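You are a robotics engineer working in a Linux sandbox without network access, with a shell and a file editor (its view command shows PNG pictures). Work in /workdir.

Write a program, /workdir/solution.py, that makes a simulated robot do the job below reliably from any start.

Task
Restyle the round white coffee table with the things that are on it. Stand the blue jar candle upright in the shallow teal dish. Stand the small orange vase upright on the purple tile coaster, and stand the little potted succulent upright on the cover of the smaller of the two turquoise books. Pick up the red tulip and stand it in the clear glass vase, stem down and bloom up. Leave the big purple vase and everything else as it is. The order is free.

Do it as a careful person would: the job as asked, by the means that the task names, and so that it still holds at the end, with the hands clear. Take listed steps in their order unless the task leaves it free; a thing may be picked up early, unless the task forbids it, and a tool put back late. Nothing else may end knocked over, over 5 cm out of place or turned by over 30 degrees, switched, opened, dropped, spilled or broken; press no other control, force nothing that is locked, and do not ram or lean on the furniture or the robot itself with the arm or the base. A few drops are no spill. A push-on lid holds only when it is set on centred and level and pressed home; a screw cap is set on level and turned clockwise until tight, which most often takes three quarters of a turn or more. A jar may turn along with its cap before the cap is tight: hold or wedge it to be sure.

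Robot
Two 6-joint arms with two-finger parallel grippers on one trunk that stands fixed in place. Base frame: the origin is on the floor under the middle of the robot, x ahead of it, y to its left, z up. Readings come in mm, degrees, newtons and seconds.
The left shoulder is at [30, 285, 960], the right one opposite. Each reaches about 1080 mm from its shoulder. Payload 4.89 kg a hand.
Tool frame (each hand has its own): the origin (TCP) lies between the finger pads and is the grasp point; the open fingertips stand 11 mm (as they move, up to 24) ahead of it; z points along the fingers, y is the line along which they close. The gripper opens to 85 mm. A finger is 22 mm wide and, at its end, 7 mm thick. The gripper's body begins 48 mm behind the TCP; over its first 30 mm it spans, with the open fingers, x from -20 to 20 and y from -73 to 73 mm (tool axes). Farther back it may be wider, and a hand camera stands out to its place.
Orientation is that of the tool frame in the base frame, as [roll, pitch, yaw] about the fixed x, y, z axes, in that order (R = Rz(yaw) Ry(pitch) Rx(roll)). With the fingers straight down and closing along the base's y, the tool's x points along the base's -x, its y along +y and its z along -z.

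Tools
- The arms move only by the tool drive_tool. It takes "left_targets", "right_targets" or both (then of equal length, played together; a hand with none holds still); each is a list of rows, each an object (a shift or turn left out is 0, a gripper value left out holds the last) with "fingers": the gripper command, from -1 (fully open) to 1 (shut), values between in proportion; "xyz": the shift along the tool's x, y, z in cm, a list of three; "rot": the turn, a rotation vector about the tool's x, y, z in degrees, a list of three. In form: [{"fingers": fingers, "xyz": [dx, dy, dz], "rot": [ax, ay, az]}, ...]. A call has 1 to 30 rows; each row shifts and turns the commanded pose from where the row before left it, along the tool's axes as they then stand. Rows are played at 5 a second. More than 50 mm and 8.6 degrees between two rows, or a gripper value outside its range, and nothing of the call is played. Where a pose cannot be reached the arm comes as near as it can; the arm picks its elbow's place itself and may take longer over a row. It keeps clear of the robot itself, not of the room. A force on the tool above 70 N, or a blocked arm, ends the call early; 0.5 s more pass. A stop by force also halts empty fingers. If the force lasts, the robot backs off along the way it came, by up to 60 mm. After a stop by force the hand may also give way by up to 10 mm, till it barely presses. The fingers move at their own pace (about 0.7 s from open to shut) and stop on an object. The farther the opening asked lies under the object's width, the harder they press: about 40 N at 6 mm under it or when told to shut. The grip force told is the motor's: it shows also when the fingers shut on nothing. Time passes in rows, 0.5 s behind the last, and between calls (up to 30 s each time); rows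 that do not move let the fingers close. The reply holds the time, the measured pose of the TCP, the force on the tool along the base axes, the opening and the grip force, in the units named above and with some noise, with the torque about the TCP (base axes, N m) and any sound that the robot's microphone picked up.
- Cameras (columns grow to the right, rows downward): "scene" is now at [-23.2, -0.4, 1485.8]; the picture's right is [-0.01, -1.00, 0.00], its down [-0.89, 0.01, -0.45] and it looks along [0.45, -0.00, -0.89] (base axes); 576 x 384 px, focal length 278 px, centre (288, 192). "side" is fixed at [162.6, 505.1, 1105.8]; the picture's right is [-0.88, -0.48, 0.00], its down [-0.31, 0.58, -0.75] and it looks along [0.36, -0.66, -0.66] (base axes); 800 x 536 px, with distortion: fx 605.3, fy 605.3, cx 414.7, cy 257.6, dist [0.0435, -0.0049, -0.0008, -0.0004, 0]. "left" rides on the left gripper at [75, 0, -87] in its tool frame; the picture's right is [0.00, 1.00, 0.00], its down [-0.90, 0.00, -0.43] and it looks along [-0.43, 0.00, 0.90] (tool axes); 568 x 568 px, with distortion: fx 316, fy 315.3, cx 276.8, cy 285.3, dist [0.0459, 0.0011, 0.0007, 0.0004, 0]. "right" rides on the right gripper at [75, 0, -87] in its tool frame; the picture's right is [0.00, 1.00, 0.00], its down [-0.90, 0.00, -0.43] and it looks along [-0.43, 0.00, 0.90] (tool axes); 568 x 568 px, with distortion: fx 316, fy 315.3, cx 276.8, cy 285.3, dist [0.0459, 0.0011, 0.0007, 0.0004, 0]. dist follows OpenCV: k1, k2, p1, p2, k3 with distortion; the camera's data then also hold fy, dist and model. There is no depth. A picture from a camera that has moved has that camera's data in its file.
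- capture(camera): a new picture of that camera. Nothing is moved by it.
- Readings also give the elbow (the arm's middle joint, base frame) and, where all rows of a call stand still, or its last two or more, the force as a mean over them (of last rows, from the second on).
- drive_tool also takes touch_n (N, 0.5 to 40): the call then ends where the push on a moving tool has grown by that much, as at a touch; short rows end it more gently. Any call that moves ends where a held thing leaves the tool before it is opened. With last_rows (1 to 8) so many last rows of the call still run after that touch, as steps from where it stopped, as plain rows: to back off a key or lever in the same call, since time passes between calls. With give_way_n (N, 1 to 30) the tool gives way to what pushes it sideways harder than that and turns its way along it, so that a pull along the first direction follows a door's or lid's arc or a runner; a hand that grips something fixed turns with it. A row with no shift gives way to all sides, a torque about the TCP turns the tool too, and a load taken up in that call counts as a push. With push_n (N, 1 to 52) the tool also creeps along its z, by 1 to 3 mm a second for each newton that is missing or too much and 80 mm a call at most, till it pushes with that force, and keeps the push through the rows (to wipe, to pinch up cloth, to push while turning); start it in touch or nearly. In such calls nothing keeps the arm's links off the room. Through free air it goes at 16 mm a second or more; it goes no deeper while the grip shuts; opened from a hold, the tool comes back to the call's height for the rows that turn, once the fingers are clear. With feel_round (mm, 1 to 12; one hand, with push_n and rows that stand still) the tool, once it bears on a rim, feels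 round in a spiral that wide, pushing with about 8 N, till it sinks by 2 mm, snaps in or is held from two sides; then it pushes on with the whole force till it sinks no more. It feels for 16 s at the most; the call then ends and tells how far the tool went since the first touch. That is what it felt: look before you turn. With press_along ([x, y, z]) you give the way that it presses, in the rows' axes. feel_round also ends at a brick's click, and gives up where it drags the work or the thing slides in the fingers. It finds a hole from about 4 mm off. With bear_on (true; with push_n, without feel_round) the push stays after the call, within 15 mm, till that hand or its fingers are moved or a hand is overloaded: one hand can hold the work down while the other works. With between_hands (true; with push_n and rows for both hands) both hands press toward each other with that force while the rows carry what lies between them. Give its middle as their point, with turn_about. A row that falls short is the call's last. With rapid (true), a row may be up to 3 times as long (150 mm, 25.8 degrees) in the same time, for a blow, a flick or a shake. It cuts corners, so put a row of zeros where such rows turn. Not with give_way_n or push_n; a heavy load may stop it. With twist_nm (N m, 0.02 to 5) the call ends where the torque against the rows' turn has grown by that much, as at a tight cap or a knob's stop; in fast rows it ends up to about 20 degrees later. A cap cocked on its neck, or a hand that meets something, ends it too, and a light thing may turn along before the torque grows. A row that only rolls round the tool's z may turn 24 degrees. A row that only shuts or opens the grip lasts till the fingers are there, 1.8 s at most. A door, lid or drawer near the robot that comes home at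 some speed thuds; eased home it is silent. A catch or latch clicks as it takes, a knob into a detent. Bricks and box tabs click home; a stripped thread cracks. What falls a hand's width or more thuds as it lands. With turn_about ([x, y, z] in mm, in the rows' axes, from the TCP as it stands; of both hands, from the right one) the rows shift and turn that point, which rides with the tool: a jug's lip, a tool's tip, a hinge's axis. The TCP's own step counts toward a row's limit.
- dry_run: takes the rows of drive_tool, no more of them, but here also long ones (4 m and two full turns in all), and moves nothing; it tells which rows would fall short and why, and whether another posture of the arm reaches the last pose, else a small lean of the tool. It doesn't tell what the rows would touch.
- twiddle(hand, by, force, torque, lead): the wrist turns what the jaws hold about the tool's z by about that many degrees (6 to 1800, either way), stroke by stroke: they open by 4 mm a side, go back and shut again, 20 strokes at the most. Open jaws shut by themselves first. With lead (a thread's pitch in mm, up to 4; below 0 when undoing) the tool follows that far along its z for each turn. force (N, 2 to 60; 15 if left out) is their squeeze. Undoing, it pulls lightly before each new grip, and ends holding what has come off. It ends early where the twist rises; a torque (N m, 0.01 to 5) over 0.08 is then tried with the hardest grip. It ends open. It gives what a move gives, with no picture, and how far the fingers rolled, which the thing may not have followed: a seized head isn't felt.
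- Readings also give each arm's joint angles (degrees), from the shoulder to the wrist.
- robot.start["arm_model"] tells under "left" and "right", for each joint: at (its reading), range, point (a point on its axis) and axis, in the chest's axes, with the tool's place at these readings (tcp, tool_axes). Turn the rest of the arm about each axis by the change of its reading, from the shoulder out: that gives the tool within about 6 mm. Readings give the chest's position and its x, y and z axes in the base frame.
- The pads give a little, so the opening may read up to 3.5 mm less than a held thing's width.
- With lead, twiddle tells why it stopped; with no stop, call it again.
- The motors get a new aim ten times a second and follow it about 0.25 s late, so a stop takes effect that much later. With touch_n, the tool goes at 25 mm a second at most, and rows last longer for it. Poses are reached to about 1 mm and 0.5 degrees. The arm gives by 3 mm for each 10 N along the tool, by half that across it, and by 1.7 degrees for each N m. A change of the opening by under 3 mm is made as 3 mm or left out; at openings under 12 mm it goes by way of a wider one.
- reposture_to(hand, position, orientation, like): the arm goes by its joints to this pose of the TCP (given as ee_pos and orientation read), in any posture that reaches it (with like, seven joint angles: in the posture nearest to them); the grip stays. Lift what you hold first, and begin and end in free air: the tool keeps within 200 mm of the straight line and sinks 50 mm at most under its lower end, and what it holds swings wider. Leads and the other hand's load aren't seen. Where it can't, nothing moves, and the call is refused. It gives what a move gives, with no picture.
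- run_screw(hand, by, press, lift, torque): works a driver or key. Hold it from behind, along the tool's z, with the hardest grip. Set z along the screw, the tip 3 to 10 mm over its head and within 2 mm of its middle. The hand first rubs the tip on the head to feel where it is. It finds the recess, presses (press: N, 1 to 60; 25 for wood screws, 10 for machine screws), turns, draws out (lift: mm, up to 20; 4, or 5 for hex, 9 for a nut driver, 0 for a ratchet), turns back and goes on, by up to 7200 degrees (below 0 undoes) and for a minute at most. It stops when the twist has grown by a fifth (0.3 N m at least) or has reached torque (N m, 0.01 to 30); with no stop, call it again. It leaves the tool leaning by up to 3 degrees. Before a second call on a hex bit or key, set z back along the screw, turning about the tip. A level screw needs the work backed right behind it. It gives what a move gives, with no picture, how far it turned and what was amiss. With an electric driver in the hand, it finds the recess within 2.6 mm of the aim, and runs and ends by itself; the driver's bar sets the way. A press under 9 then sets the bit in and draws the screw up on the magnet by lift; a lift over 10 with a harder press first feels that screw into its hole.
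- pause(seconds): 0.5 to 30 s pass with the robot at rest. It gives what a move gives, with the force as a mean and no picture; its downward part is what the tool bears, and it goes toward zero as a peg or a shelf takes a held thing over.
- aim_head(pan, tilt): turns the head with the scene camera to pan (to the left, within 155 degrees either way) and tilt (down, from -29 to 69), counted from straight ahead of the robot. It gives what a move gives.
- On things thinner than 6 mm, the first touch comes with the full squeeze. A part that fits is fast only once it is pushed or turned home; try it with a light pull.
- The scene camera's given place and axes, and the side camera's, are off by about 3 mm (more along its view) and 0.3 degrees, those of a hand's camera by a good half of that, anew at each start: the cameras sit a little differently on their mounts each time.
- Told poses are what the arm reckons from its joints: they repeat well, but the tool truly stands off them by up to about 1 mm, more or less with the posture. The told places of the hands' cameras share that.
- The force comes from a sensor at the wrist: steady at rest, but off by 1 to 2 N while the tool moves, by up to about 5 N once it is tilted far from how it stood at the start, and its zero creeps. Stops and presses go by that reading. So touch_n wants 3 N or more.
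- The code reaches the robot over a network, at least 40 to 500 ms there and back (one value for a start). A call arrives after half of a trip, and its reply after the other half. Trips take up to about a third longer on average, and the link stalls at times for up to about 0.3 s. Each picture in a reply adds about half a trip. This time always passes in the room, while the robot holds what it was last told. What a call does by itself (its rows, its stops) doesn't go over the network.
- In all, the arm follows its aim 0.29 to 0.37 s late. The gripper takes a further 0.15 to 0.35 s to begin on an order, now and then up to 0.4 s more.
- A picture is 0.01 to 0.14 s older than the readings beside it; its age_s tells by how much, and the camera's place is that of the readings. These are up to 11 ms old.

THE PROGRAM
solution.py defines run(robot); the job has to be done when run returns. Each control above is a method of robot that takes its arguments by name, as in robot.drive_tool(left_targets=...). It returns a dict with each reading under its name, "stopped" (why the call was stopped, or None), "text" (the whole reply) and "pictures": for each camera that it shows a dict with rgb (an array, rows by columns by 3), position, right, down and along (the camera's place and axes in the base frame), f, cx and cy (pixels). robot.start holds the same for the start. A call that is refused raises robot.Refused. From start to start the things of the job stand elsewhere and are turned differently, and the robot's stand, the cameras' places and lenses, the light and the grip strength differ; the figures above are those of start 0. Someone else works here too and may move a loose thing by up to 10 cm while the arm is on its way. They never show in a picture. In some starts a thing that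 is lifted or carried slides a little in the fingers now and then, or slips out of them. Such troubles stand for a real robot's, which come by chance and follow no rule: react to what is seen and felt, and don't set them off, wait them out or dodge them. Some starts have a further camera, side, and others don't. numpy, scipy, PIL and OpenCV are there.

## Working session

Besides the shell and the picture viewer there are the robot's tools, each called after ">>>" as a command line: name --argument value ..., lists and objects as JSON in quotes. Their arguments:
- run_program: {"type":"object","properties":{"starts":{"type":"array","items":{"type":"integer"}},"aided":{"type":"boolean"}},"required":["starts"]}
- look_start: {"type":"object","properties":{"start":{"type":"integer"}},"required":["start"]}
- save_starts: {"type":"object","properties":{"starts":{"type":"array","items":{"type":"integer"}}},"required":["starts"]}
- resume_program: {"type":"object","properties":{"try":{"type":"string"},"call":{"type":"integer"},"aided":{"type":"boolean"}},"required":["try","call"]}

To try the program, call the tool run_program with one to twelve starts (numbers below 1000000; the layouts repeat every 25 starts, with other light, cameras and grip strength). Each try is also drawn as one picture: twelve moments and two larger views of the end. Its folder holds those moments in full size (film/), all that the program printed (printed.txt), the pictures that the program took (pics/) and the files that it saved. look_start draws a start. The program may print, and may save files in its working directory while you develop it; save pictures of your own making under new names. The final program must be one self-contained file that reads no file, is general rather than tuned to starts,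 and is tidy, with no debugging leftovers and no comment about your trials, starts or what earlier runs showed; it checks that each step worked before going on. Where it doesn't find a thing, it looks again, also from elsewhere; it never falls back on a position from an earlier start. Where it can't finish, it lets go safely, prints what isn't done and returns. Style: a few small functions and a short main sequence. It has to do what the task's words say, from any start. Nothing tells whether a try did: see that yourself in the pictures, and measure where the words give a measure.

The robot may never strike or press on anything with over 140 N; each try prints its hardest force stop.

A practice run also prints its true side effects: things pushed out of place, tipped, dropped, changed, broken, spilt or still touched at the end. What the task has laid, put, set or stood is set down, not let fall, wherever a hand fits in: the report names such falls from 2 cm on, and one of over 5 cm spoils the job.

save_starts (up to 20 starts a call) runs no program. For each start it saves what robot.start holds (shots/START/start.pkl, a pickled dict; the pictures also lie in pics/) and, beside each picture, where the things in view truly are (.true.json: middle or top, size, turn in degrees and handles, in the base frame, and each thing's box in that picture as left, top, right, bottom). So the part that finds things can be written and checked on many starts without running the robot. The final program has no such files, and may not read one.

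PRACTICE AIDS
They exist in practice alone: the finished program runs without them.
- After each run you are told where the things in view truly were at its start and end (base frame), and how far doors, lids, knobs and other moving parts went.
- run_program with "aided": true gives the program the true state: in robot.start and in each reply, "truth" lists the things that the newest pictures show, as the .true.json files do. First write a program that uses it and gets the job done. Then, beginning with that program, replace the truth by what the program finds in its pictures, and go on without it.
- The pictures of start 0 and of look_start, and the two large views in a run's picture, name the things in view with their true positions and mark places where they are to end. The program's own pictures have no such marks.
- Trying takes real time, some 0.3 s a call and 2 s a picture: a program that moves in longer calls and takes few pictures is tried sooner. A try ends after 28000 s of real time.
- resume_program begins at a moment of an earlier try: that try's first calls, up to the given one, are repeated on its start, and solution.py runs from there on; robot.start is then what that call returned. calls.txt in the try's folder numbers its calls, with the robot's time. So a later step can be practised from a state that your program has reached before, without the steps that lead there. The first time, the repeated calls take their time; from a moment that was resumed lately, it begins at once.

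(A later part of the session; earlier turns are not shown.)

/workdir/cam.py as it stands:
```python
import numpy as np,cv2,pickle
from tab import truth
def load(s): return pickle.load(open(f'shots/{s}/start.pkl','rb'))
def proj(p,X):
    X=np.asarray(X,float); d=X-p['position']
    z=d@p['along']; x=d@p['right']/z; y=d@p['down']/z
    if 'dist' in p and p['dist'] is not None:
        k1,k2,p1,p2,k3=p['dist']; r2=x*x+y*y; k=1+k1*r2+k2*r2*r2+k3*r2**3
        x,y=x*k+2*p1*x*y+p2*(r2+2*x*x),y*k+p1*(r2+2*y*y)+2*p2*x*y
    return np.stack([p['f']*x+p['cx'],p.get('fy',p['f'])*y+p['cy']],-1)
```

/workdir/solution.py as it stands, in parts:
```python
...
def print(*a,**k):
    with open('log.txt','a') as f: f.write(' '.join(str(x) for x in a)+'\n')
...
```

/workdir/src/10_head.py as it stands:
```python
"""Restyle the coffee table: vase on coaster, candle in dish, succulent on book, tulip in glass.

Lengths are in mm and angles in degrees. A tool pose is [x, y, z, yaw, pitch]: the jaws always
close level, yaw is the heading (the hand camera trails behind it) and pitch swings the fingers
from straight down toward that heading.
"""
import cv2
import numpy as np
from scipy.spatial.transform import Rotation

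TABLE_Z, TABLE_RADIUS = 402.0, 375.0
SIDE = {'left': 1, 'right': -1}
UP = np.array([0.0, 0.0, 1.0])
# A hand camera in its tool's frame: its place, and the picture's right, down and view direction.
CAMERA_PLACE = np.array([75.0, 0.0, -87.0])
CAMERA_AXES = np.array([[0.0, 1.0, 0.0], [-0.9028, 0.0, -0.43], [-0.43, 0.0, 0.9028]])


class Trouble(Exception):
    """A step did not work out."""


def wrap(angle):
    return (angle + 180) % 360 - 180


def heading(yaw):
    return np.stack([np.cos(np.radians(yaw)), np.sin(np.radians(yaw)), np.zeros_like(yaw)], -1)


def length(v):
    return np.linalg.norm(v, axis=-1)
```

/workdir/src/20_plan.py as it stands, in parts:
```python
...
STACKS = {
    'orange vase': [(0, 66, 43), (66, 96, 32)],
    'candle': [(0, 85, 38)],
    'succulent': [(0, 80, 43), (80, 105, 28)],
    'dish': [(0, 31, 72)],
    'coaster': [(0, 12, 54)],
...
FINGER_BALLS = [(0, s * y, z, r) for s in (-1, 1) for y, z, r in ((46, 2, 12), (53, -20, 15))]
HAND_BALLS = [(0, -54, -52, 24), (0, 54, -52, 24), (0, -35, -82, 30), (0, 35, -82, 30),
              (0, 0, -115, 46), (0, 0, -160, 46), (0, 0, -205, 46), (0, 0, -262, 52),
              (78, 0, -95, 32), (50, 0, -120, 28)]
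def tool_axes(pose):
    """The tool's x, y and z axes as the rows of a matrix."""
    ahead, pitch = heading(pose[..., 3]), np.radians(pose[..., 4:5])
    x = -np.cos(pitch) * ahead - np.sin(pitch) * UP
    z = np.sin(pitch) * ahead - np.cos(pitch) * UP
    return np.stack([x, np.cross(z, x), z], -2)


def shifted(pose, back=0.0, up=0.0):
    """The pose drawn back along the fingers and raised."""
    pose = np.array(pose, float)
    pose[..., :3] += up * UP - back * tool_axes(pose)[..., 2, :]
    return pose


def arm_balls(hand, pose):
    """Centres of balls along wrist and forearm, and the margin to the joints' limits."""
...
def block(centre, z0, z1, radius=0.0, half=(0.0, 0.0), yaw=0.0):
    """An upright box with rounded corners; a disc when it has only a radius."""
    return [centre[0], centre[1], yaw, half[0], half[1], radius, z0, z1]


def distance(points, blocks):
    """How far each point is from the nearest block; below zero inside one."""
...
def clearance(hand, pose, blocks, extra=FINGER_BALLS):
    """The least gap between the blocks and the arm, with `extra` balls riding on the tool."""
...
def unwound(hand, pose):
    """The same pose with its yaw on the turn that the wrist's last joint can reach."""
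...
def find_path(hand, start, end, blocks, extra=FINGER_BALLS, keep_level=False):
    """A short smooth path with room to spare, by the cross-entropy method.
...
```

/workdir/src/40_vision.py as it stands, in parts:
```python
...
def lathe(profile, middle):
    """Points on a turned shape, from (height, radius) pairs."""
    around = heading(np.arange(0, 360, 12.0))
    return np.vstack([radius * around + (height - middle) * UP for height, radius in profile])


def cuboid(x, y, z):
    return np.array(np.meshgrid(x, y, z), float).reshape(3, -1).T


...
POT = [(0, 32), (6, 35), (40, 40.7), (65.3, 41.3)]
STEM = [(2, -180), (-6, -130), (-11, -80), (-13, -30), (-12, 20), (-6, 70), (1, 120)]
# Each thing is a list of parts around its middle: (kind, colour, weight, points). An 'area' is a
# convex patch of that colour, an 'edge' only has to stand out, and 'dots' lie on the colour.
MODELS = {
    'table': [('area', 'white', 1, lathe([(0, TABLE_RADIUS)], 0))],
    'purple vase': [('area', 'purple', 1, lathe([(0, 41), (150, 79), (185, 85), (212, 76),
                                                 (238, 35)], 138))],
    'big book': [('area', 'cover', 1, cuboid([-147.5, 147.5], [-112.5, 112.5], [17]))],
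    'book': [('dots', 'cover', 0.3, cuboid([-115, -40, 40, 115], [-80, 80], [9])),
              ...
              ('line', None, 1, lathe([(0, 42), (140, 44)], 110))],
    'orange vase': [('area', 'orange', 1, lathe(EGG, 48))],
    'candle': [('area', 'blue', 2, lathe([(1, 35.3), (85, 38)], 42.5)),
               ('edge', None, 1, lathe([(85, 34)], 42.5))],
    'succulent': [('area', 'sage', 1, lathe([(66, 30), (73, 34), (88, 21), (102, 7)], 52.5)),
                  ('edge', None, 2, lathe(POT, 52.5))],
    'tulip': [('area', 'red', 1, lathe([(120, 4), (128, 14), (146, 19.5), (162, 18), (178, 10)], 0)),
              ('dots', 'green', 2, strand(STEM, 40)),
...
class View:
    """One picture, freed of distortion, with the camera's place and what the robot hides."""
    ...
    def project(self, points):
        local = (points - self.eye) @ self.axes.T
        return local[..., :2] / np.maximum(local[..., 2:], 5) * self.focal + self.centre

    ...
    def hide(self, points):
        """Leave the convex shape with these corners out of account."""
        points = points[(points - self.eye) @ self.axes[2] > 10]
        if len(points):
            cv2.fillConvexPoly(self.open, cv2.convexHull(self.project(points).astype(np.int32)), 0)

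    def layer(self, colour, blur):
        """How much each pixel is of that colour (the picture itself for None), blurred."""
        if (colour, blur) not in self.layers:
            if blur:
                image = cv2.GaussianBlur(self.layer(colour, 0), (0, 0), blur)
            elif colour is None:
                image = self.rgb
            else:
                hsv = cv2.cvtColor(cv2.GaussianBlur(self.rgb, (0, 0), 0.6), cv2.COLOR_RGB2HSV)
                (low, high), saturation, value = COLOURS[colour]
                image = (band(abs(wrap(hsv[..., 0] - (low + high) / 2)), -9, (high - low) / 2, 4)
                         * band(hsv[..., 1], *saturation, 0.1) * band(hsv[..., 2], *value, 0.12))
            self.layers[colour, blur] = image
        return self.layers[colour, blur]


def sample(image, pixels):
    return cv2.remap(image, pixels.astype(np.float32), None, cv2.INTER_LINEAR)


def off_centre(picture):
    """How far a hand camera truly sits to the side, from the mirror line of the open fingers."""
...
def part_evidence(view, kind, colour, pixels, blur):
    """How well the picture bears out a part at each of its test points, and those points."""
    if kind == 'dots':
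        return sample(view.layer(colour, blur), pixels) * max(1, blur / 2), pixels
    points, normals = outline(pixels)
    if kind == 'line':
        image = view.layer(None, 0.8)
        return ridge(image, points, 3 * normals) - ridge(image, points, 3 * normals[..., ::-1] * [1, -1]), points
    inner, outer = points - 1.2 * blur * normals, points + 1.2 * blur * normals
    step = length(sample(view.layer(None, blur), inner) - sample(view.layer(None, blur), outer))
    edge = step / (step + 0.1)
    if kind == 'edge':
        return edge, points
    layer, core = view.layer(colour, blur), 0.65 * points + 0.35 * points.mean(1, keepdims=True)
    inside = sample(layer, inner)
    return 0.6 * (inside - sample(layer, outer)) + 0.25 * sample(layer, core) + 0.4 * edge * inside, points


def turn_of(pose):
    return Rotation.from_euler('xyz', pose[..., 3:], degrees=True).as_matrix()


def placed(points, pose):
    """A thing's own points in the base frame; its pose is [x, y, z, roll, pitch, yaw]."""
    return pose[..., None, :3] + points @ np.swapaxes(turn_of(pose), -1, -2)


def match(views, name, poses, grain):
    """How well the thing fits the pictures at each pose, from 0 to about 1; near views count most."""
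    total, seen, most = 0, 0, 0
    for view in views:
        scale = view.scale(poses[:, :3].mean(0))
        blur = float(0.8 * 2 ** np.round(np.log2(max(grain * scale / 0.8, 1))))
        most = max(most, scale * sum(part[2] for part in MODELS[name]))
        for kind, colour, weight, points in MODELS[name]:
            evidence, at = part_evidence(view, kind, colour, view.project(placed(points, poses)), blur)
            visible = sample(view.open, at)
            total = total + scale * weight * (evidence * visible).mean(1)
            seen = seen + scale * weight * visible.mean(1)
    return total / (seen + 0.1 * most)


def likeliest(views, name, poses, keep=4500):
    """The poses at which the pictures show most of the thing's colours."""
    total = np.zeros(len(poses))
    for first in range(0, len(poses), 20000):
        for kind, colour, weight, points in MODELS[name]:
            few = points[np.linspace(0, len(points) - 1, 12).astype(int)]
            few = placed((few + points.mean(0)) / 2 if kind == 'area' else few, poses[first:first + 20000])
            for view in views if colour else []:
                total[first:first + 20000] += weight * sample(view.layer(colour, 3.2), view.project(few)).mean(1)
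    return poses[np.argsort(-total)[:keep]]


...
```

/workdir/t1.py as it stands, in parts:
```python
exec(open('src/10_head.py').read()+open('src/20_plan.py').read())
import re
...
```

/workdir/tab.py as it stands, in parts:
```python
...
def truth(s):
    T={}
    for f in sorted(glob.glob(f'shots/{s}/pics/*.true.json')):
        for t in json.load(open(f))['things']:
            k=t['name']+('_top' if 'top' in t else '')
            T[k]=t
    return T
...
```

```bash
cd /workdir
python3 - <<'E'
s=open('src/40_vision.py').read()
s=s.replace("""    def layer(self, colour, blur):""",'''    def behind(self, shapes):
        """A copy of the view with these convex shapes hidden."""
        view = copy.copy(self)
        view.open = self.open.copy()
        for points in shapes:
            view.hide(points)
        return view

    def layer(self, colour, blur):''')
s=s.replace("""        return sample(view.layer(colour, blur), pixels) * max(1, blur / 2), pixels""","""        return 1.3 * sample(view.layer(colour, blur), pixels), pixels""")
s=s.replace("""        blur = float(0.8 * 2 ** np.round(np.log2(max(grain * scale / 0.8, 1))))
        most""","""        most""")
s=s.replace("""            evidence, at = part_evidence(""","""            blur = max(grain, 2.5 * (kind == 'dots')) * scale
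            blur = float(0.8 * 2 ** np.round(np.log2(max(blur / 0.8, 1))))
            evidence, at = part_evidence(""")
s=s.replace("""    'tulip': [('area', 'red', 1, lathe([(120, 4), (128, 14), (146, 19.5), (162, 18), (178, 10)], 0)),""","""    'bloom': [('area', 'red', 1, lathe(BLOOM, 150))],
    'tulip': [('area', 'red', 1, lathe(BLOOM, 0)),""")
s=s.replace("STEM = [","BLOOM = [(120, 4), (128, 14), (146, 19.5), (162, 18), (178, 10)]\nSTEM = [")
s=s.replace("""# Each thing is a list of parts around its middle: (kind, colour, weight, points). An 'area' is a
# convex patch of that colour, an 'edge' only has to stand out, and 'dots' lie on the colour.""","""# Each thing is a list of parts around its middle: (kind, colour, weight, points). An 'area' is a
# convex patch of that colour, 'dots' lie on the colour, and the outline of an 'edge' or a 'line'
# only has to show as a step or as a thin stroke.""")
a=s.index("def likeliest(");
s=s[:a]+'''def tint(views, name, poses):
    """A quick measure of how much of the thing's colours the pictures show at each pose."""
    total = np.zeros(len(poses))
    for kind, colour, weight, points in MODELS[name]:
        few = points[np.linspace(0, len(points) - 1, 12).astype(int)]
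        few = placed((few + points.mean(0)) / 2 if kind == 'area' else few, poses)
        for view in views if colour else []:
            total += weight * sample(view.layer(colour, 3.2), view.project(few)).mean(1)
    return total


def in_batches(score, poses):
    return np.concatenate([score(part) for part in np.array_split(poses, len(poses) // 2000 + 1)])


def refine(views, name, pose, spread):
    """The best pose near this one, by the cross-entropy method, and how well it fits."""
    rng, spread = np.random.default_rng(0), np.array(spread, float)
    count = 30 * np.count_nonzero(spread)
    best, covariance = np.array(pose, float), np.diag(spread ** 2)
    for grain in (4, 3, 3, 3, 1.5, 1.5, 1.5, 0.7, 0.7, 0.7):
        poses = rng.multivariate_normal(best, covariance, count)
        poses[:, spread == 0], poses[0] = best[spread == 0], best
        elite = poses[np.argsort(-match(views, name, poses, grain))[:count // 7]]
        best = (elite[0] + elite.mean(0)) / 2
        covariance = 0.35 * covariance + 0.9 * np.cov(elite.T)
    return best, match(views, name, best[None], 0.7)[0]


def search(views, name, guesses, spread):
    """Refine the few best of many guessed poses."""
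    if name != 'glass':
        colours = in_batches(lambda part: tint(views, name, part), guesses)
        guesses = guesses[np.argsort(-colours)[:9000 if name == 'book' else 1500]]
    scores, results = in_batches(lambda part: match(views, name, part, 4), guesses), []
    for _ in range(3):
        top = guesses[scores.argmax()]
        results.append(refine(views, name, top, spread))
        scores[length(guesses[:, :3] - top[:3]) + length(wrap(guesses[:, 3:] - top[3:])) < 25] = -1
    return max(results, key=lambda result: result[1])


def grid(centre, radius, step, z, turns=((0, 0, 0),)):
    """Poses on a level disc, with each of the given turns."""
    steps = np.arange(-(radius // step), radius // step + 1) * step
    spots = cuboid(steps, steps, [0])
    spots = spots[length(spots) <= radius] + [centre[0], centre[1], z]
    return np.vstack([np.hstack([spots, np.tile(turn, (len(spots), 1))]) for turn in turns])


'''
open('src/40_vision.py','w').write(s)
s=open('src/10_head.py').read()
s=s.replace("import cv2\n","import copy\n\nimport cv2\n")
open('src/10_head.py','w').write(s)
E
git mv 2>/dev/null; mv src/30_bot.py old_bot.py
cat > src/42_bot.py <<'E'
# ---------------------------------------------------------------- the robot

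class Arms:
    """The robot's hands and cameras, its last readings, and what each hand was last told."""

    def __init__(self, robot):
        self.robot, self.reply = robot, robot.start
        self.aim = {hand: self.frame(hand) for hand in SIDE}
        self.side_shift = {hand: off_centre(robot.start['pictures'][hand]) for hand in SIDE}

    def frame(self, hand):
        turn = Rotation.from_euler('xyz', self.reply[hand + '_orientation'], degrees=True)
        return np.array(self.reply[hand + '_ee_pos'], float), turn

    def pose(self, hand, frame=None):
        position, turn = frame or self.frame(hand)
        x, y, z = turn.as_matrix().T
        yaw, pitch = np.degrees([np.arctan2(-y[0], y[1]), np.arctan2(-x[2], -z[2])])
        return unwound(hand, [*position, yaw, pitch])

    def width(self, hand):
        return self.reply[hand + '_gripper_width']

    def follow(self, hand, path, step=40.0, **options):
        """Drive along the poses in rows of about `step` mm; tells why it stopped, if it did."""
        path = np.vstack([self.pose(hand, self.aim[hand]), path])
        path[:, 3] = np.unwrap(path[:, 3], period=360)
        moves = np.diff(path, axis=0)
        effort = np.maximum(length(moves[:, :3]) / step, length(moves[:, 3:]) / min(7, step / 4))
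        marks = np.concatenate([[0], np.cumsum(effort + 1e-6)])
        stops = np.linspace(0, marks[-1], int(marks[-1]) + 2)[1:]
        poses = np.stack([np.interp(stops, marks, column) for column in path.T], -1)
        for first in range(0, len(poses), 30):
            rows = [self.row(hand, pose) for pose in poses[first:first + 30]]
            self.reply = self.robot.drive_tool(**{hand + '_targets': rows}, **options)
            if not self.reply['stopped'] and length(self.frame(hand)[0] - self.aim[hand][0]) > 8:
                return 'the %s arm fell short' % hand
            self.aim[hand] = self.frame(hand)
            if self.reply['stopped']:
                return self.reply['stopped']
        return None

    def row(self, hand, pose):
        position, turn = self.aim[hand]
        new_turn = Rotation.from_matrix(tool_axes(pose).T)
        self.aim[hand] = pose[:3], new_turn
        return {'xyz': (turn.inv().apply(pose[:3] - position) / 10).tolist(),
                'rot': (turn.inv() * new_turn).as_rotvec(degrees=True).tolist()}

    def set_jaws(self, hand, opening):
        self.reply = self.robot.drive_tool(**{hand + '_targets': [{'fingers': 1 - opening / 42.5}]})

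    def pause(self, seconds):
        self.reply = self.robot.pause(seconds=seconds)

    def look(self, *cameras):
        """New views from these cameras, with the robot's own parts left out of account."""
        views = []
        for camera in cameras:
            picture = self.robot.capture(camera=camera)['pictures'][camera]
            if camera in SIDE:
                position, turn = self.frame(camera)
                eye = position + turn.apply(CAMERA_PLACE + [0, self.side_shift[camera], 0])
                view = View(picture, eye, turn.apply(CAMERA_AXES))
            else:
                axes = np.array([picture[axis] for axis in ('right', 'down', 'along')], float)
                view = View(picture, np.array(picture['position'], float), axes)
            views.append(view.behind(part for hand in SIDE for part in self.parts(hand, hand != camera)))
        return views

    def parts(self, hand, whole):
        """Convex shapes that cover the fingers and the palm, or the whole forearm too."""
        position, turn = self.frame(hand)
        half, reach = self.width(hand) / 2, 0.15 * (85 - self.width(hand))
        shapes = [cuboid([-30, 22], [-45, 45], [-75, -48])]
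        for side in (-1, 1):
            shapes.append(cuboid([-12, 12], side * (half + np.array([-1, 13])), [reach - 28, reach + 12]))
            shapes.append(np.vstack([cuboid([-20, 20], side * (half + np.array([2, 22])), [reach - 24]),
                                     cuboid([-20, 20], [12 * side, 72 * side], [-62])]))
        shapes = [position + turn.apply(shape) for shape in shapes]
        if whole:
            ball = lathe([(-0.95, 0.3), (-0.5, 0.87), (0, 1), (0.5, 0.87), (0.95, 0.3)], 0)
            shapes += [position + turn.apply(spot) + radius * ball for *spot, radius in HAND_BALLS[2:]]
            shapes += [spot + 56 * ball for spot in arm_balls(hand, self.pose(hand))[0]]
        return shapes


E
cat > src/45_scene.py <<'E'
# ---------------------------------------------------------------- the things on the table

# For each thing, those that carry others first: half its height, and the fit that shows it is there.
THINGS = {
    'table': (0, 0.25), 'purple vase': (138, 0.25), 'big book': (17, 0.25), 'book': (9, 0.42),
    'dish': (15.5, 0.25), 'coaster': (6, 0.22), 'glass': (110, 0.17), 'orange vase': (48, 0.25),
    'candle': (42.5, 0.25), 'succulent': (52.5, 0.3), 'tulip': (180, 0.3),
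}
BOOKS = {'big book': (147.5, 112.5), 'book': (125, 90)}
# How far over its middle a thing carries another.
SEATS = {'big book': 17, 'book': 9, 'coaster': 6, 'dish': -9.5, 'glass': -98}
# A thing on its side: its tilts, and the height of its middle.
LYING = {'orange vase': ([-86], 42), 'candle': ([-88], 37), 'succulent': ([-79], 44), 'tulip': ([-87, 87], 19)}
POTS = ('orange vase', 'candle', 'succulent')
# Where each thing belongs, and how far inside that one's edge its axis has to stand.
GOALS = {'orange vase': ('coaster', 32), 'candle': ('dish', 56), 'succulent': ('book', 42),
         'tulip': ('glass', 15)}


def axis_of(pose):
    return turn_of(pose)[:, 2]


def upright(pose):
    return axis_of(pose)[2] > 0.9


class Scene:
    """Where the things are, as far as the pictures have shown."""

    def __init__(self):
        self.at, self.missing = {}, []

    def shape(self, name):
        """Blocks that cover the thing."""
        pose, middle = self.at[name], THINGS.get(name, [0])[0]
        if name == 'table':
            return [block(pose, 0, TABLE_Z, TABLE_RADIUS)]
        if name == 'bloom':
            return [block(self.at['glass'], pose[2] - 140, pose[2] + 35, 20 + length(pose[:2] - self.at['glass'][:2]))]
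        if name in BOOKS:
            return [block(pose, TABLE_Z, pose[2] + middle, 0, BOOKS[name], pose[5])]
        if not upright(pose) or name == 'tulip':
            radius = 30 if name == 'tulip' else 42
            return [block(pose, TABLE_Z, pose[2] + LYING[name][1], radius, (0, middle - radius + 5), pose[5])]
        blocks = [block(pose, pose[2] - middle + low, pose[2] - middle + high, radius)
                  for low, high, radius in STACKS[name]]
        if name == 'purple vase':
            blocks.append(block(pose[:2] + [3, 22], 700, 950, 40, (40, 140)))
        return blocks

    def obstacles(self, hand, without=None):
        """Blocks for all the things, the robot's trunk and the other hand at its rest."""
        blocks = [block((40, 0), 760, 800, half=(125, 600)), block((0, 0), 0, 800, 100),
                  block((410, -455 * SIDE[hand]), 820, 1400, 160)]
        return blocks + [part for name in self.at if name != without for part in self.shape(name)]

    def inside(self, name, spots):
        """How far each spot lies inside the thing's edge, seen from above."""
        return -distance(spots[..., :3], [self.shape(name)[0][:6] + [-1e4, 1e4]])

    def floor(self, name, spots):
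        """The height of what would carry the thing at each spot."""
        height = np.full(spots.shape[:-1], TABLE_Z)
        for base in ('big book', 'book', 'coaster', 'dish') if name in POTS else ('big book',) * (name == 'book'):
            if base in self.at:
                height = np.where(self.inside(base, spots) > 0, self.at[base][2] + SEATS[base], height)
        return height

    def fit(self, name, views, centre, radius):
        """The thing's best pose on the table around that centre, standing or lying, and its fit."""
        kinds = []
        if name in BOOKS:
            kinds.append((THINGS[name][0], [(0, 0, yaw) for yaw in range(0, 180, 6)], 9, 0))
        elif name != 'tulip':
            kinds.append((THINGS[name][0], [(0, 0, 0)], {'table': 20, 'glass': 5}.get(name, 8), 0))
        if name in LYING:
            tilts, height = LYING[name]
            yaws = range(0, 360, 20 if name in POTS else 8)
            kinds.append((height, [(tilt, 0, yaw) for tilt in tilts for yaw in yaws], 11, 0.04 * (name in POTS)))
        results = []
        for height, turns, step, doubt in kinds:
            guesses = grid(centre, radius, step, height, turns)
            guesses[:, 2] += self.floor(name, guesses)
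            pose, score = search(views, name, guesses, [step / 2, step / 2, 0, 0, 0, 4 * (len(turns) > 1)])
            results.append((pose, score - doubt))
        return max(results, key=lambda result: result[1])

    def find(self, name, views, anywhere=False):
        """Look for the thing near its last place, or all over the table; tells whether it is there."""
        regions = [(self.at[name], 125)] if name in self.at else []
        if name in self.at:
            views = [view.behind(self.in_front(name, view)) for view in views]
        if name == 'table':
            regions.append(((700, 0), 450))
        elif name == 'book' and 'big book' in self.at:
            regions = [(self.at['big book'], 110)]
        elif anywhere and 'table' in self.at:
            regions.append((self.at['table'], TABLE_RADIUS - 25))
        for centre, radius in regions:
            pose, score = self.fit(name, views, centre, radius)
            if score > THINGS[name][1]:
                self.at[name] = pose
                return True
        return False

    def in_front(self, name, view):
        """The outlines of the solid things between the camera and that thing."""
        return [placed(part[3], self.at[other]) for other in POTS + ('purple vase',)
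                if other != name and other in self.at
                and length(self.at[other][:3] - view.eye) < length(self.at[name][:3] - view.eye) + 20
                for part in MODELS[other]]

    def find_bloom(self, views):
        """Tell whether the tulip's bloom stands over the glass, as high as its stem is long."""
        self.at.pop('bloom', None)
        if 'glass' in self.at:
            guesses = np.vstack([grid(self.at['glass'], 130, 10, TABLE_Z + z) for z in (310, 325, 340)])
            pose, score = search(views, 'bloom', guesses, [5, 5, 5, 8, 8, 0])
            if score > 0.3 and 295 < pose[2] - TABLE_Z < 360:
                self.at['bloom'] = pose
                self.at.pop('tulip', None)
        return 'bloom' in self.at

    def at_goal(self, name):
        """Whether the thing stands upright well within its goal."""
        goal, margin = GOALS[name]
        foot = self.at[name][:3] - THINGS[name][0] * axis_of(self.at[name])
        return (upright(self.at[name]) and self.inside(goal, foot) > margin
                and abs(foot[2] - self.at[goal][2] - SEATS[goal]) < 10)

    def done(self, name):
        if name in self.missing or GOALS[name][0] in self.missing:
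            return False
        return 'bloom' in self.at if name == 'tulip' else self.at_goal(name)


E
cat > src/50_task.py <<'E'
# ---------------------------------------------------------------- the job

# Grips on a standing thing: (merit, pitch, how far short of its axis, height over its foot).
GRIPS = {
    'orange vase': [(8, 45, 2, 46), (6, 35, 3, 47), (4, -35, -3, 47), (6, -45, -2, 46), (-6, 20, 1, 50)],
    'candle': [(3, 0, 0, 52), (3, 15, 0, 55), (2, 30, 0, 56), (0, 45, 0, 61), (2, -15, 0, 55),
               (0, -30, 0, 56), (-2, -45, 0, 61)],
    'succulent': [(8, 45, 0, 55), (5, 35, 0, 57), (0, 20, 0, 60), (-3, 0, 0, 60), (3, -35, 0, 57),
                  (6, -45, 0, 55), (6, -60, 0, 50)],
    'tulip': [(4, 55, 6, 278), (0, 45, 6, 278), (0, 65, 6, 278)],
}
# The jaws' opening on the way in, and the least and most that they read when they hold the thing.
JAWS = {'orange vase': (85, 79, 85), 'candle': (85, 70, 79), 'succulent': (85, 78, 84.5), 'tulip': (24, 2, 14)}
# Stations on the way to a grip: (back along the fingers, up).
APPROACH = [(90, 60), (90, 0), (45, 0), (0, 0)]
# Places from which the left hand sees the table; the first is where it rests.
LOOKOUTS = [(450, 400, 900, -55, 27), (420, 170, 960, -20, 20), (540, 520, 900, -80, 27)]
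TRIES = 5


def lookout(hand, index=0):
    return np.array(LOOKOUTS[index], float) * [1, SIDE[hand], 1, SIDE[hand], 1]


def survey(arms, scene):
    """Find all the things, and look from elsewhere too while one is missing."""
    def seek(names):
        return [name for name in names if not (name == 'tulip' and scene.find_bloom(views))
                and not scene.find(name, views, anywhere=True)]

    views = arms.look('scene', *SIDE)
    scene.missing = seek(THINGS)
    for hand, index in [(hand, index) for index in (1, 2) for hand in SIDE]:
        if scene.missing:
            arms.follow(hand, [lookout(hand, index)])
            views += arms.look(hand)
            arms.follow(hand, [lookout(hand)])
            scene.missing = seek(scene.missing)


def travel(arms, scene, hand, pose):
    """Bring an empty hand to the pose, round all that is in the way."""
    if length(arms.pose(hand) - pose) > 3:
        stop = arms.follow(hand, find_path(hand, arms.pose(hand), pose, scene.obstacles(hand)))
        if stop:
            raise Trouble(stop)


def grip_poses(name, pose, grip, yaws):
    """The tool poses that hold a thing with that grip, one for each heading."""
    _, pitch, short, height = grip
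    axis, ahead = axis_of(pose), heading(yaws)
    tilt = np.arctan2(ahead @ axis, axis[2])[:, None]
    points = pose[:3] + (height - THINGS[name][0]) * axis - short * (np.cos(tilt) * ahead - np.sin(tilt) * UP)
    return np.column_stack([points, yaws, pitch - np.degrees(tilt)])


def headings(pose):
    """The headings from which level jaws can close across the thing's axis."""
    x, y, _ = axis_of(pose)
    return np.arange(-180.0, 180, 10) if upright(pose) else np.degrees(np.arctan2(y, x)) + np.array([0, 180])


def hover(name, pose):
    """The pose over a goal from which a load can sink straight into it."""
    return shifted(pose, up=255 if name == 'tulip' else 60)


def glance(name, pose):
    """The same, tilted where that is needed for the hand camera to see the goal."""
    return hover(name, pose) - [0, 0, 0, 0, 30 * (name == 'tulip')]


class Transfer:
    """One attempt to bring one thing to its goal."""

    def __init__(self, arms, scene, name, attempt):
        self.arms, self.scene, self.name, self.goal = arms, scene, name, GOALS[name][0]
        self.rng, self.whim = np.random.default_rng(attempt), 4.0 * attempt
        self.hand = self.grip = self.pick = self.place = self.offset = self.origin = self.hold = None

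    def spot(self, offset):
        """The place for the thing's foot, that far off the goal's middle."""
        return self.scene.at[self.goal][:3] + offset + SEATS[self.goal] * UP

    def choose(self):
        """Choose the hand, the grip and the two headings that leave most room at both ends."""
        name, best = self.name, -np.inf
        offsets = [(0, 0, 0)]
        if self.goal == 'book':
            offsets += [(x, y, 0) for x, y in ((-30, 0), (-20, -30), (-20, 30), (-35, -55), (-35, 55))]
        for hand in SIDE:
            blocks = self.scene.obstacles(hand, name)
            for grip in GRIPS[name]:
                picks = unwound(hand, grip_poses(name, self.scene.at[name], grip, headings(self.scene.at[name])))
                stations = [shifted(picks, *station) for station in APPROACH + [(0, 40)]]
                room_before = clearance(hand, np.array(stations), blocks).min(0)[:, None]
                room_before[abs(picks[:, 4]) > 70] = -99
                for offset in np.array(offsets, float):
                    end = np.r_[self.spot(offset) + THINGS[name][0] * UP, 0, 0, 0]
                    if self.goal != 'glass' and distance(self.spot(offset) + 65 * UP, blocks) < 43:
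                        continue
                    places = unwound(hand, grip_poses(name, end, grip, headings(end)))
                    stations = [shifted(places, *station) for station in APPROACH]
                    stations += [hover(name, places), glance(name, places)]
                    room_after = clearance(hand, np.array(stations), blocks).min(0)[None]
                    least = np.minimum(room_before, room_after)
                    merit = (np.minimum(room_before, 30) + np.minimum(room_after, 30) + 2 * np.minimum(least, 15)
                             + grip[0] - 0.3 * length(offset) - 0.03 * abs(picks[:, None, 3] - places[:, 3])
                             + 0.01 * SIDE[hand] * (picks[0, 1] + places[0, 1]) + self.whim * self.rng.normal())
                    merit[least < 0] = -np.inf
                    i, j = np.unravel_index(merit.argmax(), merit.shape)
                    if merit[i, j] > best:
                        best, self.hand, self.grip, self.offset = merit[i, j], hand, grip, offset
                        self.pick, self.place = picks[i], places[j]
        if best == -np.inf:
            raise Trouble('there is no room to take it or to set it down')

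    def close_in(self):
        """Bring the open jaws round the thing, steered by the hand camera; tells whether they are."""
        arms, scene, hand, name = self.arms, self.scene, self.hand, self.name
        for index, station in enumerate(APPROACH):
            if not scene.find(name, arms.look(hand)):
                break
            yaws = headings(scene.at[name]) if not upright(scene.at[name]) else self.pick[3:4]
            yaws = self.pick[3] + wrap(yaws - self.pick[3])
            aim = grip_poses(name, scene.at[name], self.grip, yaws)[abs(yaws - self.pick[3]).argmin()]
            if length(aim - self.pick) > (20 if index < 2 else 12):
                break
            if station == APPROACH[-1]:
                return True
            self.pick, onward = aim, shifted(aim, *APPROACH[index + 1])
            arms.follow(hand, [shifted(aim, *station), onward], step=4 if index == 2 else 10, touch_n=5)
            if length(arms.pose(hand)[:3] - onward[:3]) > 5:
                break
        arms.follow(hand, [shifted(self.pick, *station) for station in APPROACH[index::-1]], step=12)
        return False

    def take(self):
        """Go to the thing, wherever it is by now, and shut the jaws on it."""
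        arms, scene = self.arms, self.scene
        for _ in range(3):
            self.choose()
            for other in SIDE:
                if other != self.hand:
                    travel(arms, scene, other, lookout(other))
            travel(arms, scene, self.hand, shifted(self.pick, *APPROACH[0]))
            opening, least, most = JAWS[self.name]
            arms.set_jaws(self.hand, opening)
            if self.close_in():
                self.origin = scene.at[self.name][:3] * [1, 1, 0] + scene.floor(self.name, scene.at[self.name]) * UP
                self.note_hold(scene.at[self.name])
                arms.set_jaws(self.hand, 0)
                if not least < arms.width(self.hand) < most:
                    self.hold = None
                    raise Trouble('the jaws did not close on it as they should')
                return
        raise Trouble('the jaws could not be brought round it')

    def note_hold(self, pose):
        position, turn = self.arms.frame(self.hand)
        self.hold = turn.inv().apply(pose[:3] - position), turn.inv().as_matrix() @ turn_of(pose)
        self.scene.at[self.name] = pose

    def check_hold(self, views):
        """See how the thing now sits in the jaws; tells how far it has slid."""
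        position, turn = self.arms.frame(self.hand)
        angles = Rotation.from_matrix(turn.as_matrix() @ self.hold[1]).as_euler('xyz', degrees=True)
        expected = np.r_[position + turn.apply(self.hold[0]), angles]
        guesses = expected - np.outer(np.arange(-4, 40, 4), [0, 0, 1, 0, 0, 0])
        pose, score = search(views, self.name, guesses, [3, 3, 3, 0, 0, 0] if self.name in POTS else [3, 3, 3, 4, 4, 4])
        self.note_hold(pose if score > 0.2 else expected)
        return length(self.scene.at[self.name][:3] - expected[:3])

    def move(self, path, step, **options):
        """Move with the load; tells whether a touch ended the move."""
        stop = self.arms.follow(self.hand, path, step, **options)
        if stop:
            self.arms.pause(1)
        if self.arms.width(self.hand) < 0.6 * JAWS[self.name][1]:
            self.hold = None
            raise Trouble('it slipped out of the jaws')
        if stop and not options:
            raise Trouble(stop)
        return bool(stop)

    def carry(self, pose):
        middle, axis = THINGS[self.name][0], self.hold[1][:, 2]
        if self.name in POTS:
            balls = [(*(self.hold[0] + along * axis), 42) for along in (30 - middle, 10)]
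        else:
            balls = [(*(self.hold[0] + along * axis), 22) for along in range(-165, 166, 55)]
        blocks = self.scene.obstacles(self.hand, self.name)
        self.move(find_path(self.hand, self.arms.pose(self.hand), pose, blocks, FINGER_BALLS + balls, True), 25)

    def standing(self, spot, yaw):
        """The tool pose in which the load stands upright with its foot at that spot."""
        axis, middle = self.hold[1][:, 2], THINGS[self.name][0]
        pose = np.array([0, 0, 0, yaw, np.degrees(np.arctan2(-axis[0], -axis[2]))])
        foot, above = [(self.hold[0] + (height - middle) * axis) @ tool_axes(pose) for height in (0, 60)]
        pose[:3] = spot - [above[0], above[1], foot[2]]
        return pose

    def lower(self, pose):
        """Sink toward the pose until the load is felt to rest on something."""
        return (self.move([shifted(pose, up=12)], 5, touch_n=5)
                or self.move([shifted(pose, up=-12)], 1.5, touch_n=3.5))

    def look_at_goal(self):
        views = self.arms.look('scene', *SIDE)
        self.check_hold(views)
        return self.scene.find(self.goal, views)

    def deliver(self):
        """Carry the load over its goal, wherever that is by now, and set it down there."""
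        name = self.name
        for _ in range(4):
            pose = self.standing(self.spot(self.offset), self.place[3])
            self.carry(glance(name, pose))
            if not self.look_at_goal():
                raise Trouble('the %s is not to be seen' % self.goal)
            aim = self.standing(self.spot(self.offset), self.place[3])
            if length(aim[:2] - pose[:2]) > 25:
                continue
            self.move([hover(name, aim)], 15)
            touched = self.lower(aim)
            self.look_at_goal()
            if touched and self.scene.at_goal(name):
                self.hold = None
                return
            self.move([hover(name, aim)], 15)
        raise Trouble('it did not come to rest on the %s' % self.goal)

    def put_back(self):
        """Set the load down where it was taken from."""
        self.carry(shifted(self.pick, up=50))
        self.check_hold(self.arms.look(self.hand))
        if not self.lower(self.pick):
            self.move([shifted(self.pick, up=-40)], 1.5, touch_n=3.5)

    def withdraw(self):
        """Open the hand and draw it back as far as there is room."""
        self.arms.set_jaws(self.hand, 85)
        here, blocks = self.arms.pose(self.hand), self.scene.obstacles(self.hand, self.name)
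        for back, up in APPROACH[-2::-1]:
            if clearance(self.hand, shifted(here, back, up), blocks) < -3:
                break
            self.arms.follow(self.hand, [shifted(here, back, up)], 6 if back < 50 else 20)

    def perform(self):
        self.take()
        self.move([shifted(self.arms.pose(self.hand), up=40)], 10)
        if self.check_hold(self.arms.look('scene', *SIDE)) > (18 if self.name in POTS else 45):
            raise Trouble('it has slid too far in the jaws')
        self.deliver()

    def finish(self):
        """Let go safely, whatever has happened, and bring the hands to their rests."""
        if self.hold:
            try:
                self.put_back()
            except Trouble:
                if self.hold:
                    here = self.arms.pose(self.hand)
                    self.arms.follow(self.hand, [shifted(here, up=TABLE_Z - here[2])], 3, touch_n=4)
        if self.origin is not None:
            self.withdraw()
        for hand in SIDE:
            travel(self.arms, self.scene, hand, lookout(hand))
            if self.arms.width(hand) < 80:
                self.arms.set_jaws(hand, 85)


def attempt(step, name):
    try:
        step()
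    except Trouble as trouble:
        print('%s: %s' % (name, trouble))


def run(robot):
    arms, scene, tries = Arms(robot), Scene(), dict.fromkeys(GOALS, 0)
    for hand in SIDE:
        arms.follow(hand, [lookout(hand)])
    while True:
        survey(arms, scene)
        undone = [name for name in GOALS if not scene.done(name)]
        name = next((name for name in undone if tries[name] < TRIES), None)
        if name is None:
            break
        if not {name, GOALS[name][0]} & set(scene.missing) and {'table', 'purple vase', 'glass'} <= set(scene.at):
            transfer = Transfer(arms, scene, name, tries[name])
            attempt(transfer.perform, name)
            attempt(transfer.finish, name)
        tries[name] += 1
    print('Not done: ' + ', '.join(undone) if undone else 'All four things stand in their places.')
E
cat > build.sh <<'E'
#!/bin/bash
cd /workdir; cat src/10_head.py src/20_plan.py src/40_vision.py src/42_bot.py src/45_scene.py src/50_task.py > solution.py
for f in "$@"; do cat $f.py >> solution.py; done
python3 -m py_compile solution.py
E
chmod +x build.sh; ./build.sh
cat > t3.py <<'E'
exec(open('solution.py').read())
import sys,time
from cam import truth
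np.set_printoptions(suppress=True,precision=0,linewidth=200)
NAMES={'orange vase':'small orange vase','candle':'jar candle','succulent':'succulent','dish':'teal dish','coaster':'tile coaster','glass':'glass vase','purple vase':'purple vase','book':'Sea Glass book','big book':'Coastal Houses book','tulip':'red tulip'}
def mkscene(s):
    T=truth(s); sc=Scene(); P=np.array(T['purple vase']['centre'],float); sc.at['table']=np.r_[P[:2]+[-114,138],402,0,0,0]
    for n,tn in NAMES.items():
        t=T.get(tn) or T.get(tn+'_top')
        if n=='big book': sc.at[n]=np.r_[P[:2]+[-30,261],419,0,0,-88]; continue
        sc.at[n]=np.r_[t['centre'],-87*(n=='tulip'),0,t['yaw']-90*(n=='tulip')].astype(float)
    return sc
if __name__=='__main__':
  for s in range(int(sys.argv[1]),25,2):
    sc=mkscene(s); o=[]
    for n in GOALS:
        t=Transfer(None,sc,n,0); t0=time.time()
        try:
            t.choose(); h=t.hand; B=sc.obstacles(h,n)
            c1=min(clearance(h,shifted(t.pick,*a),B) for a in APPROACH); c2=min(clearance(h,shifted(t.place,*a),B) for a in APPROACH)
            find_path(h,lookout(h),shifted(t.pick,*APPROACH[0]),sc.obstacles(h))
            ax=tool_axes(t.pick); t.hold=(ax@(sc.at[n][:3]-t.pick[:3]),ax@turn_of(sc.at[n]))
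            class A:
                def pose(s,h): return shifted(t.pick,up=40)
            t.arms=A(); P=[]; t.move=lambda p,s:P.append(p); t.carry(glance(n,t.standing(t.spot(t.offset),t.place[3])))
            sc.at[n]=np.r_[t.spot(t.offset)+THINGS[n][0]*UP,0,0,0]
            if n=='tulip': sc.at['bloom']=sc.at.pop(n)+[60,0,150,0,0,0]
            find_path(h,shifted(t.place,*APPROACH[0]),lookout(h),sc.obstacles(h))
            o.append('%s p%d y%.0f>%.0f c%.0f/%.0f z%.0f%s %.0fs'%(h[0],t.grip[1],t.pick[3],t.place[3],c1,c2,P[0][:,2].max(),' o%.0f'%length(t.offset) if t.offset.any() else '',time.time()-t0))
        except Trouble as e: o.append('TROUBLE %s %s'%(n,e))
    print(s,' | '.join(o))
E
python3 t3.py 0 > v/o.txt & python3 t3.py 1; wait; cat v/o.txt
```

```text
1 l p45 y-30>-30 c31/30 z551 1s | TROUBLE candle there is no room to take it or to set it down | r p45 y90>20 c32/14 z721 o30 1s | r p55 y-90>-90 c16/57 z947 2s
3 l p45 y-10>-10 c30/33 z551 2s | TROUBLE candle there is no room to take it or to set it down | r p45 y80>0 c39/28 z717 o30 1s | r p65 y-90>-90 c16/48 z947 2s
5 l p45 y-30>-30 c31/33 z551 1s | TROUBLE candle there is no room to take it or to set it down | r p45 y90>10 c32/22 z715 o30 1s | r p55 y-90>-90 c16/57 z947 2s
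7 l p45 y-30>-30 c31/33 z553 1s | TROUBLE candle there is no room to take it or to set it down | r p45 y60>-20 c36/21 z729 o65 1s | r p55 y-90>-90 c16/57 z947 2s
9 l p45 y-30>-30 c31/33 z552 1s | TROUBLE candle there is no room to take it or to set it down | r p45 y120>10 c21/14 z726 o65 1s | r p55 y-90>-90 c16/57 z947 1s
11 l p45 y-20>-20 c33/33 z551 1s | TROUBLE candle there is no room to take it or to set it down | r p45 y90>0 c32/12 z718 o65 1s | r p55 y-90>-90 c16/57 z947 2s
13 l p45 y-10>-0 c30/32 z551 2s | TROUBLE candle there is no room to take it or to set it down | r p45 y80>-0 c40/30 z708 o30 1s | r p55 y-89>-90 c16/57 z947 2s
15 l p45 y-10>-10 c30/33 z551 2s | TROUBLE candle there is no room to take it or to set it down | r p45 y110>0 c35/36 z721 o30 1s | r p55 y-90>-90 c16/57 z947 2s
17 l p45 y-30>-30 c31/33 z552 1s | TROUBLE candle there is no room to take it or to set it down | r p45 y90>-10 c32/26 z716 2s | r p55 y-90>-90 c16/57 z947 2s
19 l p45 y-20>-20 c33/33 z551 1s | TROUBLE candle there is no room to take it or to set it down | r p45 y90>-0 c32/36 z714 o30 1s | r p55 y-90>-90 c16/57 z947 2s
21 l p45 y-30>-30 c31/33 z550 1s | TROUBLE candle there is no room to take it or to set it down | r p45 y90>10 c32/25 z715 o30 1s | r p55 y-90>-90 c16/57 z947 2s
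23 l p45 y-30>-30 c31/33 z551 1s | TROUBLE candle there is no room to take it or to set it down | r p45 y90>0 c32/36 z717 o30 1s | TROUBLE tulip there is no room to take it or to set it down
0 l p45 y-30>-30 c31/30 z552 1s | TROUBLE candle there is no room to take it or to set it down | r p45 y90>-10 c32/26 z717 1s | r p65 y-90>-90 c16/48 z947 1s
2 l p45 y-30>-30 c31/33 z553 1s | TROUBLE candle there is no room to take it or to set it down | r p45 y120>20 c34/15 z724 o30 1s | r p55 y-90>-90 c16/57 z947 1s
4 l p45 y-30>-30 c31/33 z551 1s | TROUBLE candle there is no room to take it or to set it down | r p45 y90>-10 c32/17 z717 o65 1s | r p55 y-90>-90 c16/57 z947 2s
6 l p45 y-10>-10 c30/33 z553 2s | TROUBLE candle there is no room to take it or to set it down | r p45 y90>-0 c32/36 z719 o30 1s | TROUBLE tulip there is no room to take it or to set it down
8 l p45 y-30>-30 c31/33 z552 1s | TROUBLE candle there is no room to take it or to set it down | r p45 y90>0 c32/36 z721 o30 1s | r p65 y90>90 c16/48 z947 1s
10 l p45 y-20>-20 c33/33 z552 1s | TROUBLE candle there is no room to take it or to set it down | r p45 y120>-10 c33/22 z718 1s | r p55 y-90>-90 c16/57 z947 1s
12 l p45 y-30>-30 c31/30 z551 1s | TROUBLE candle there is no room to take it or to set it down | r p45 y70>0 c36/36 z713 o30 1s | r p65 y-90>-90 c16/48 z947 2s
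14 l p45 y-30>-30 c31/30 z551 1s | TROUBLE candle there is no room to take it or to set it down | r p45 y60>-20 c36/17 z723 o65 1s | r p55 y-90>-90 c16/57 z947 2s
16 l p45 y-30>-30 c31/30 z551 1s | TROUBLE candle there is no room to take it or to set it down | TROUBLE succulent there is no room to take it or to set it down | r p55 y-90>-90 c16/57 z947 2s
18 l p45 y-30>-30 c31/33 z551 1s | TROUBLE candle there is no room to take it or to set it down | r p45 y80>10 c35/25 z712 o30 1s | r p65 y-90>-90 c16/48 z947 2s
20 l p45 y-30>-30 c31/33 z551 1s | TROUBLE candle there is no room to take it or to set it down | r p45 y70>-20 c39/39 z712 1s | r p65 y-90>-90 c15/42 z947 2s
22 l p45 y-30>-30 c31/33 z553 1s | TROUBLE candle there is no room to take it or to set it down | l p35 y-40>-40 c26/43 z571 1s | r p45 y-90>-90 c2/57 z947 2s
24 l p45 y-30>-30 c31/33 z551 1s | TROUBLE candle there is no room to take it or to set it down | r p45 y60>-20 c37/9 z724 o65 1s | r p55 y-90>-90 c16/57 z947 2s
```

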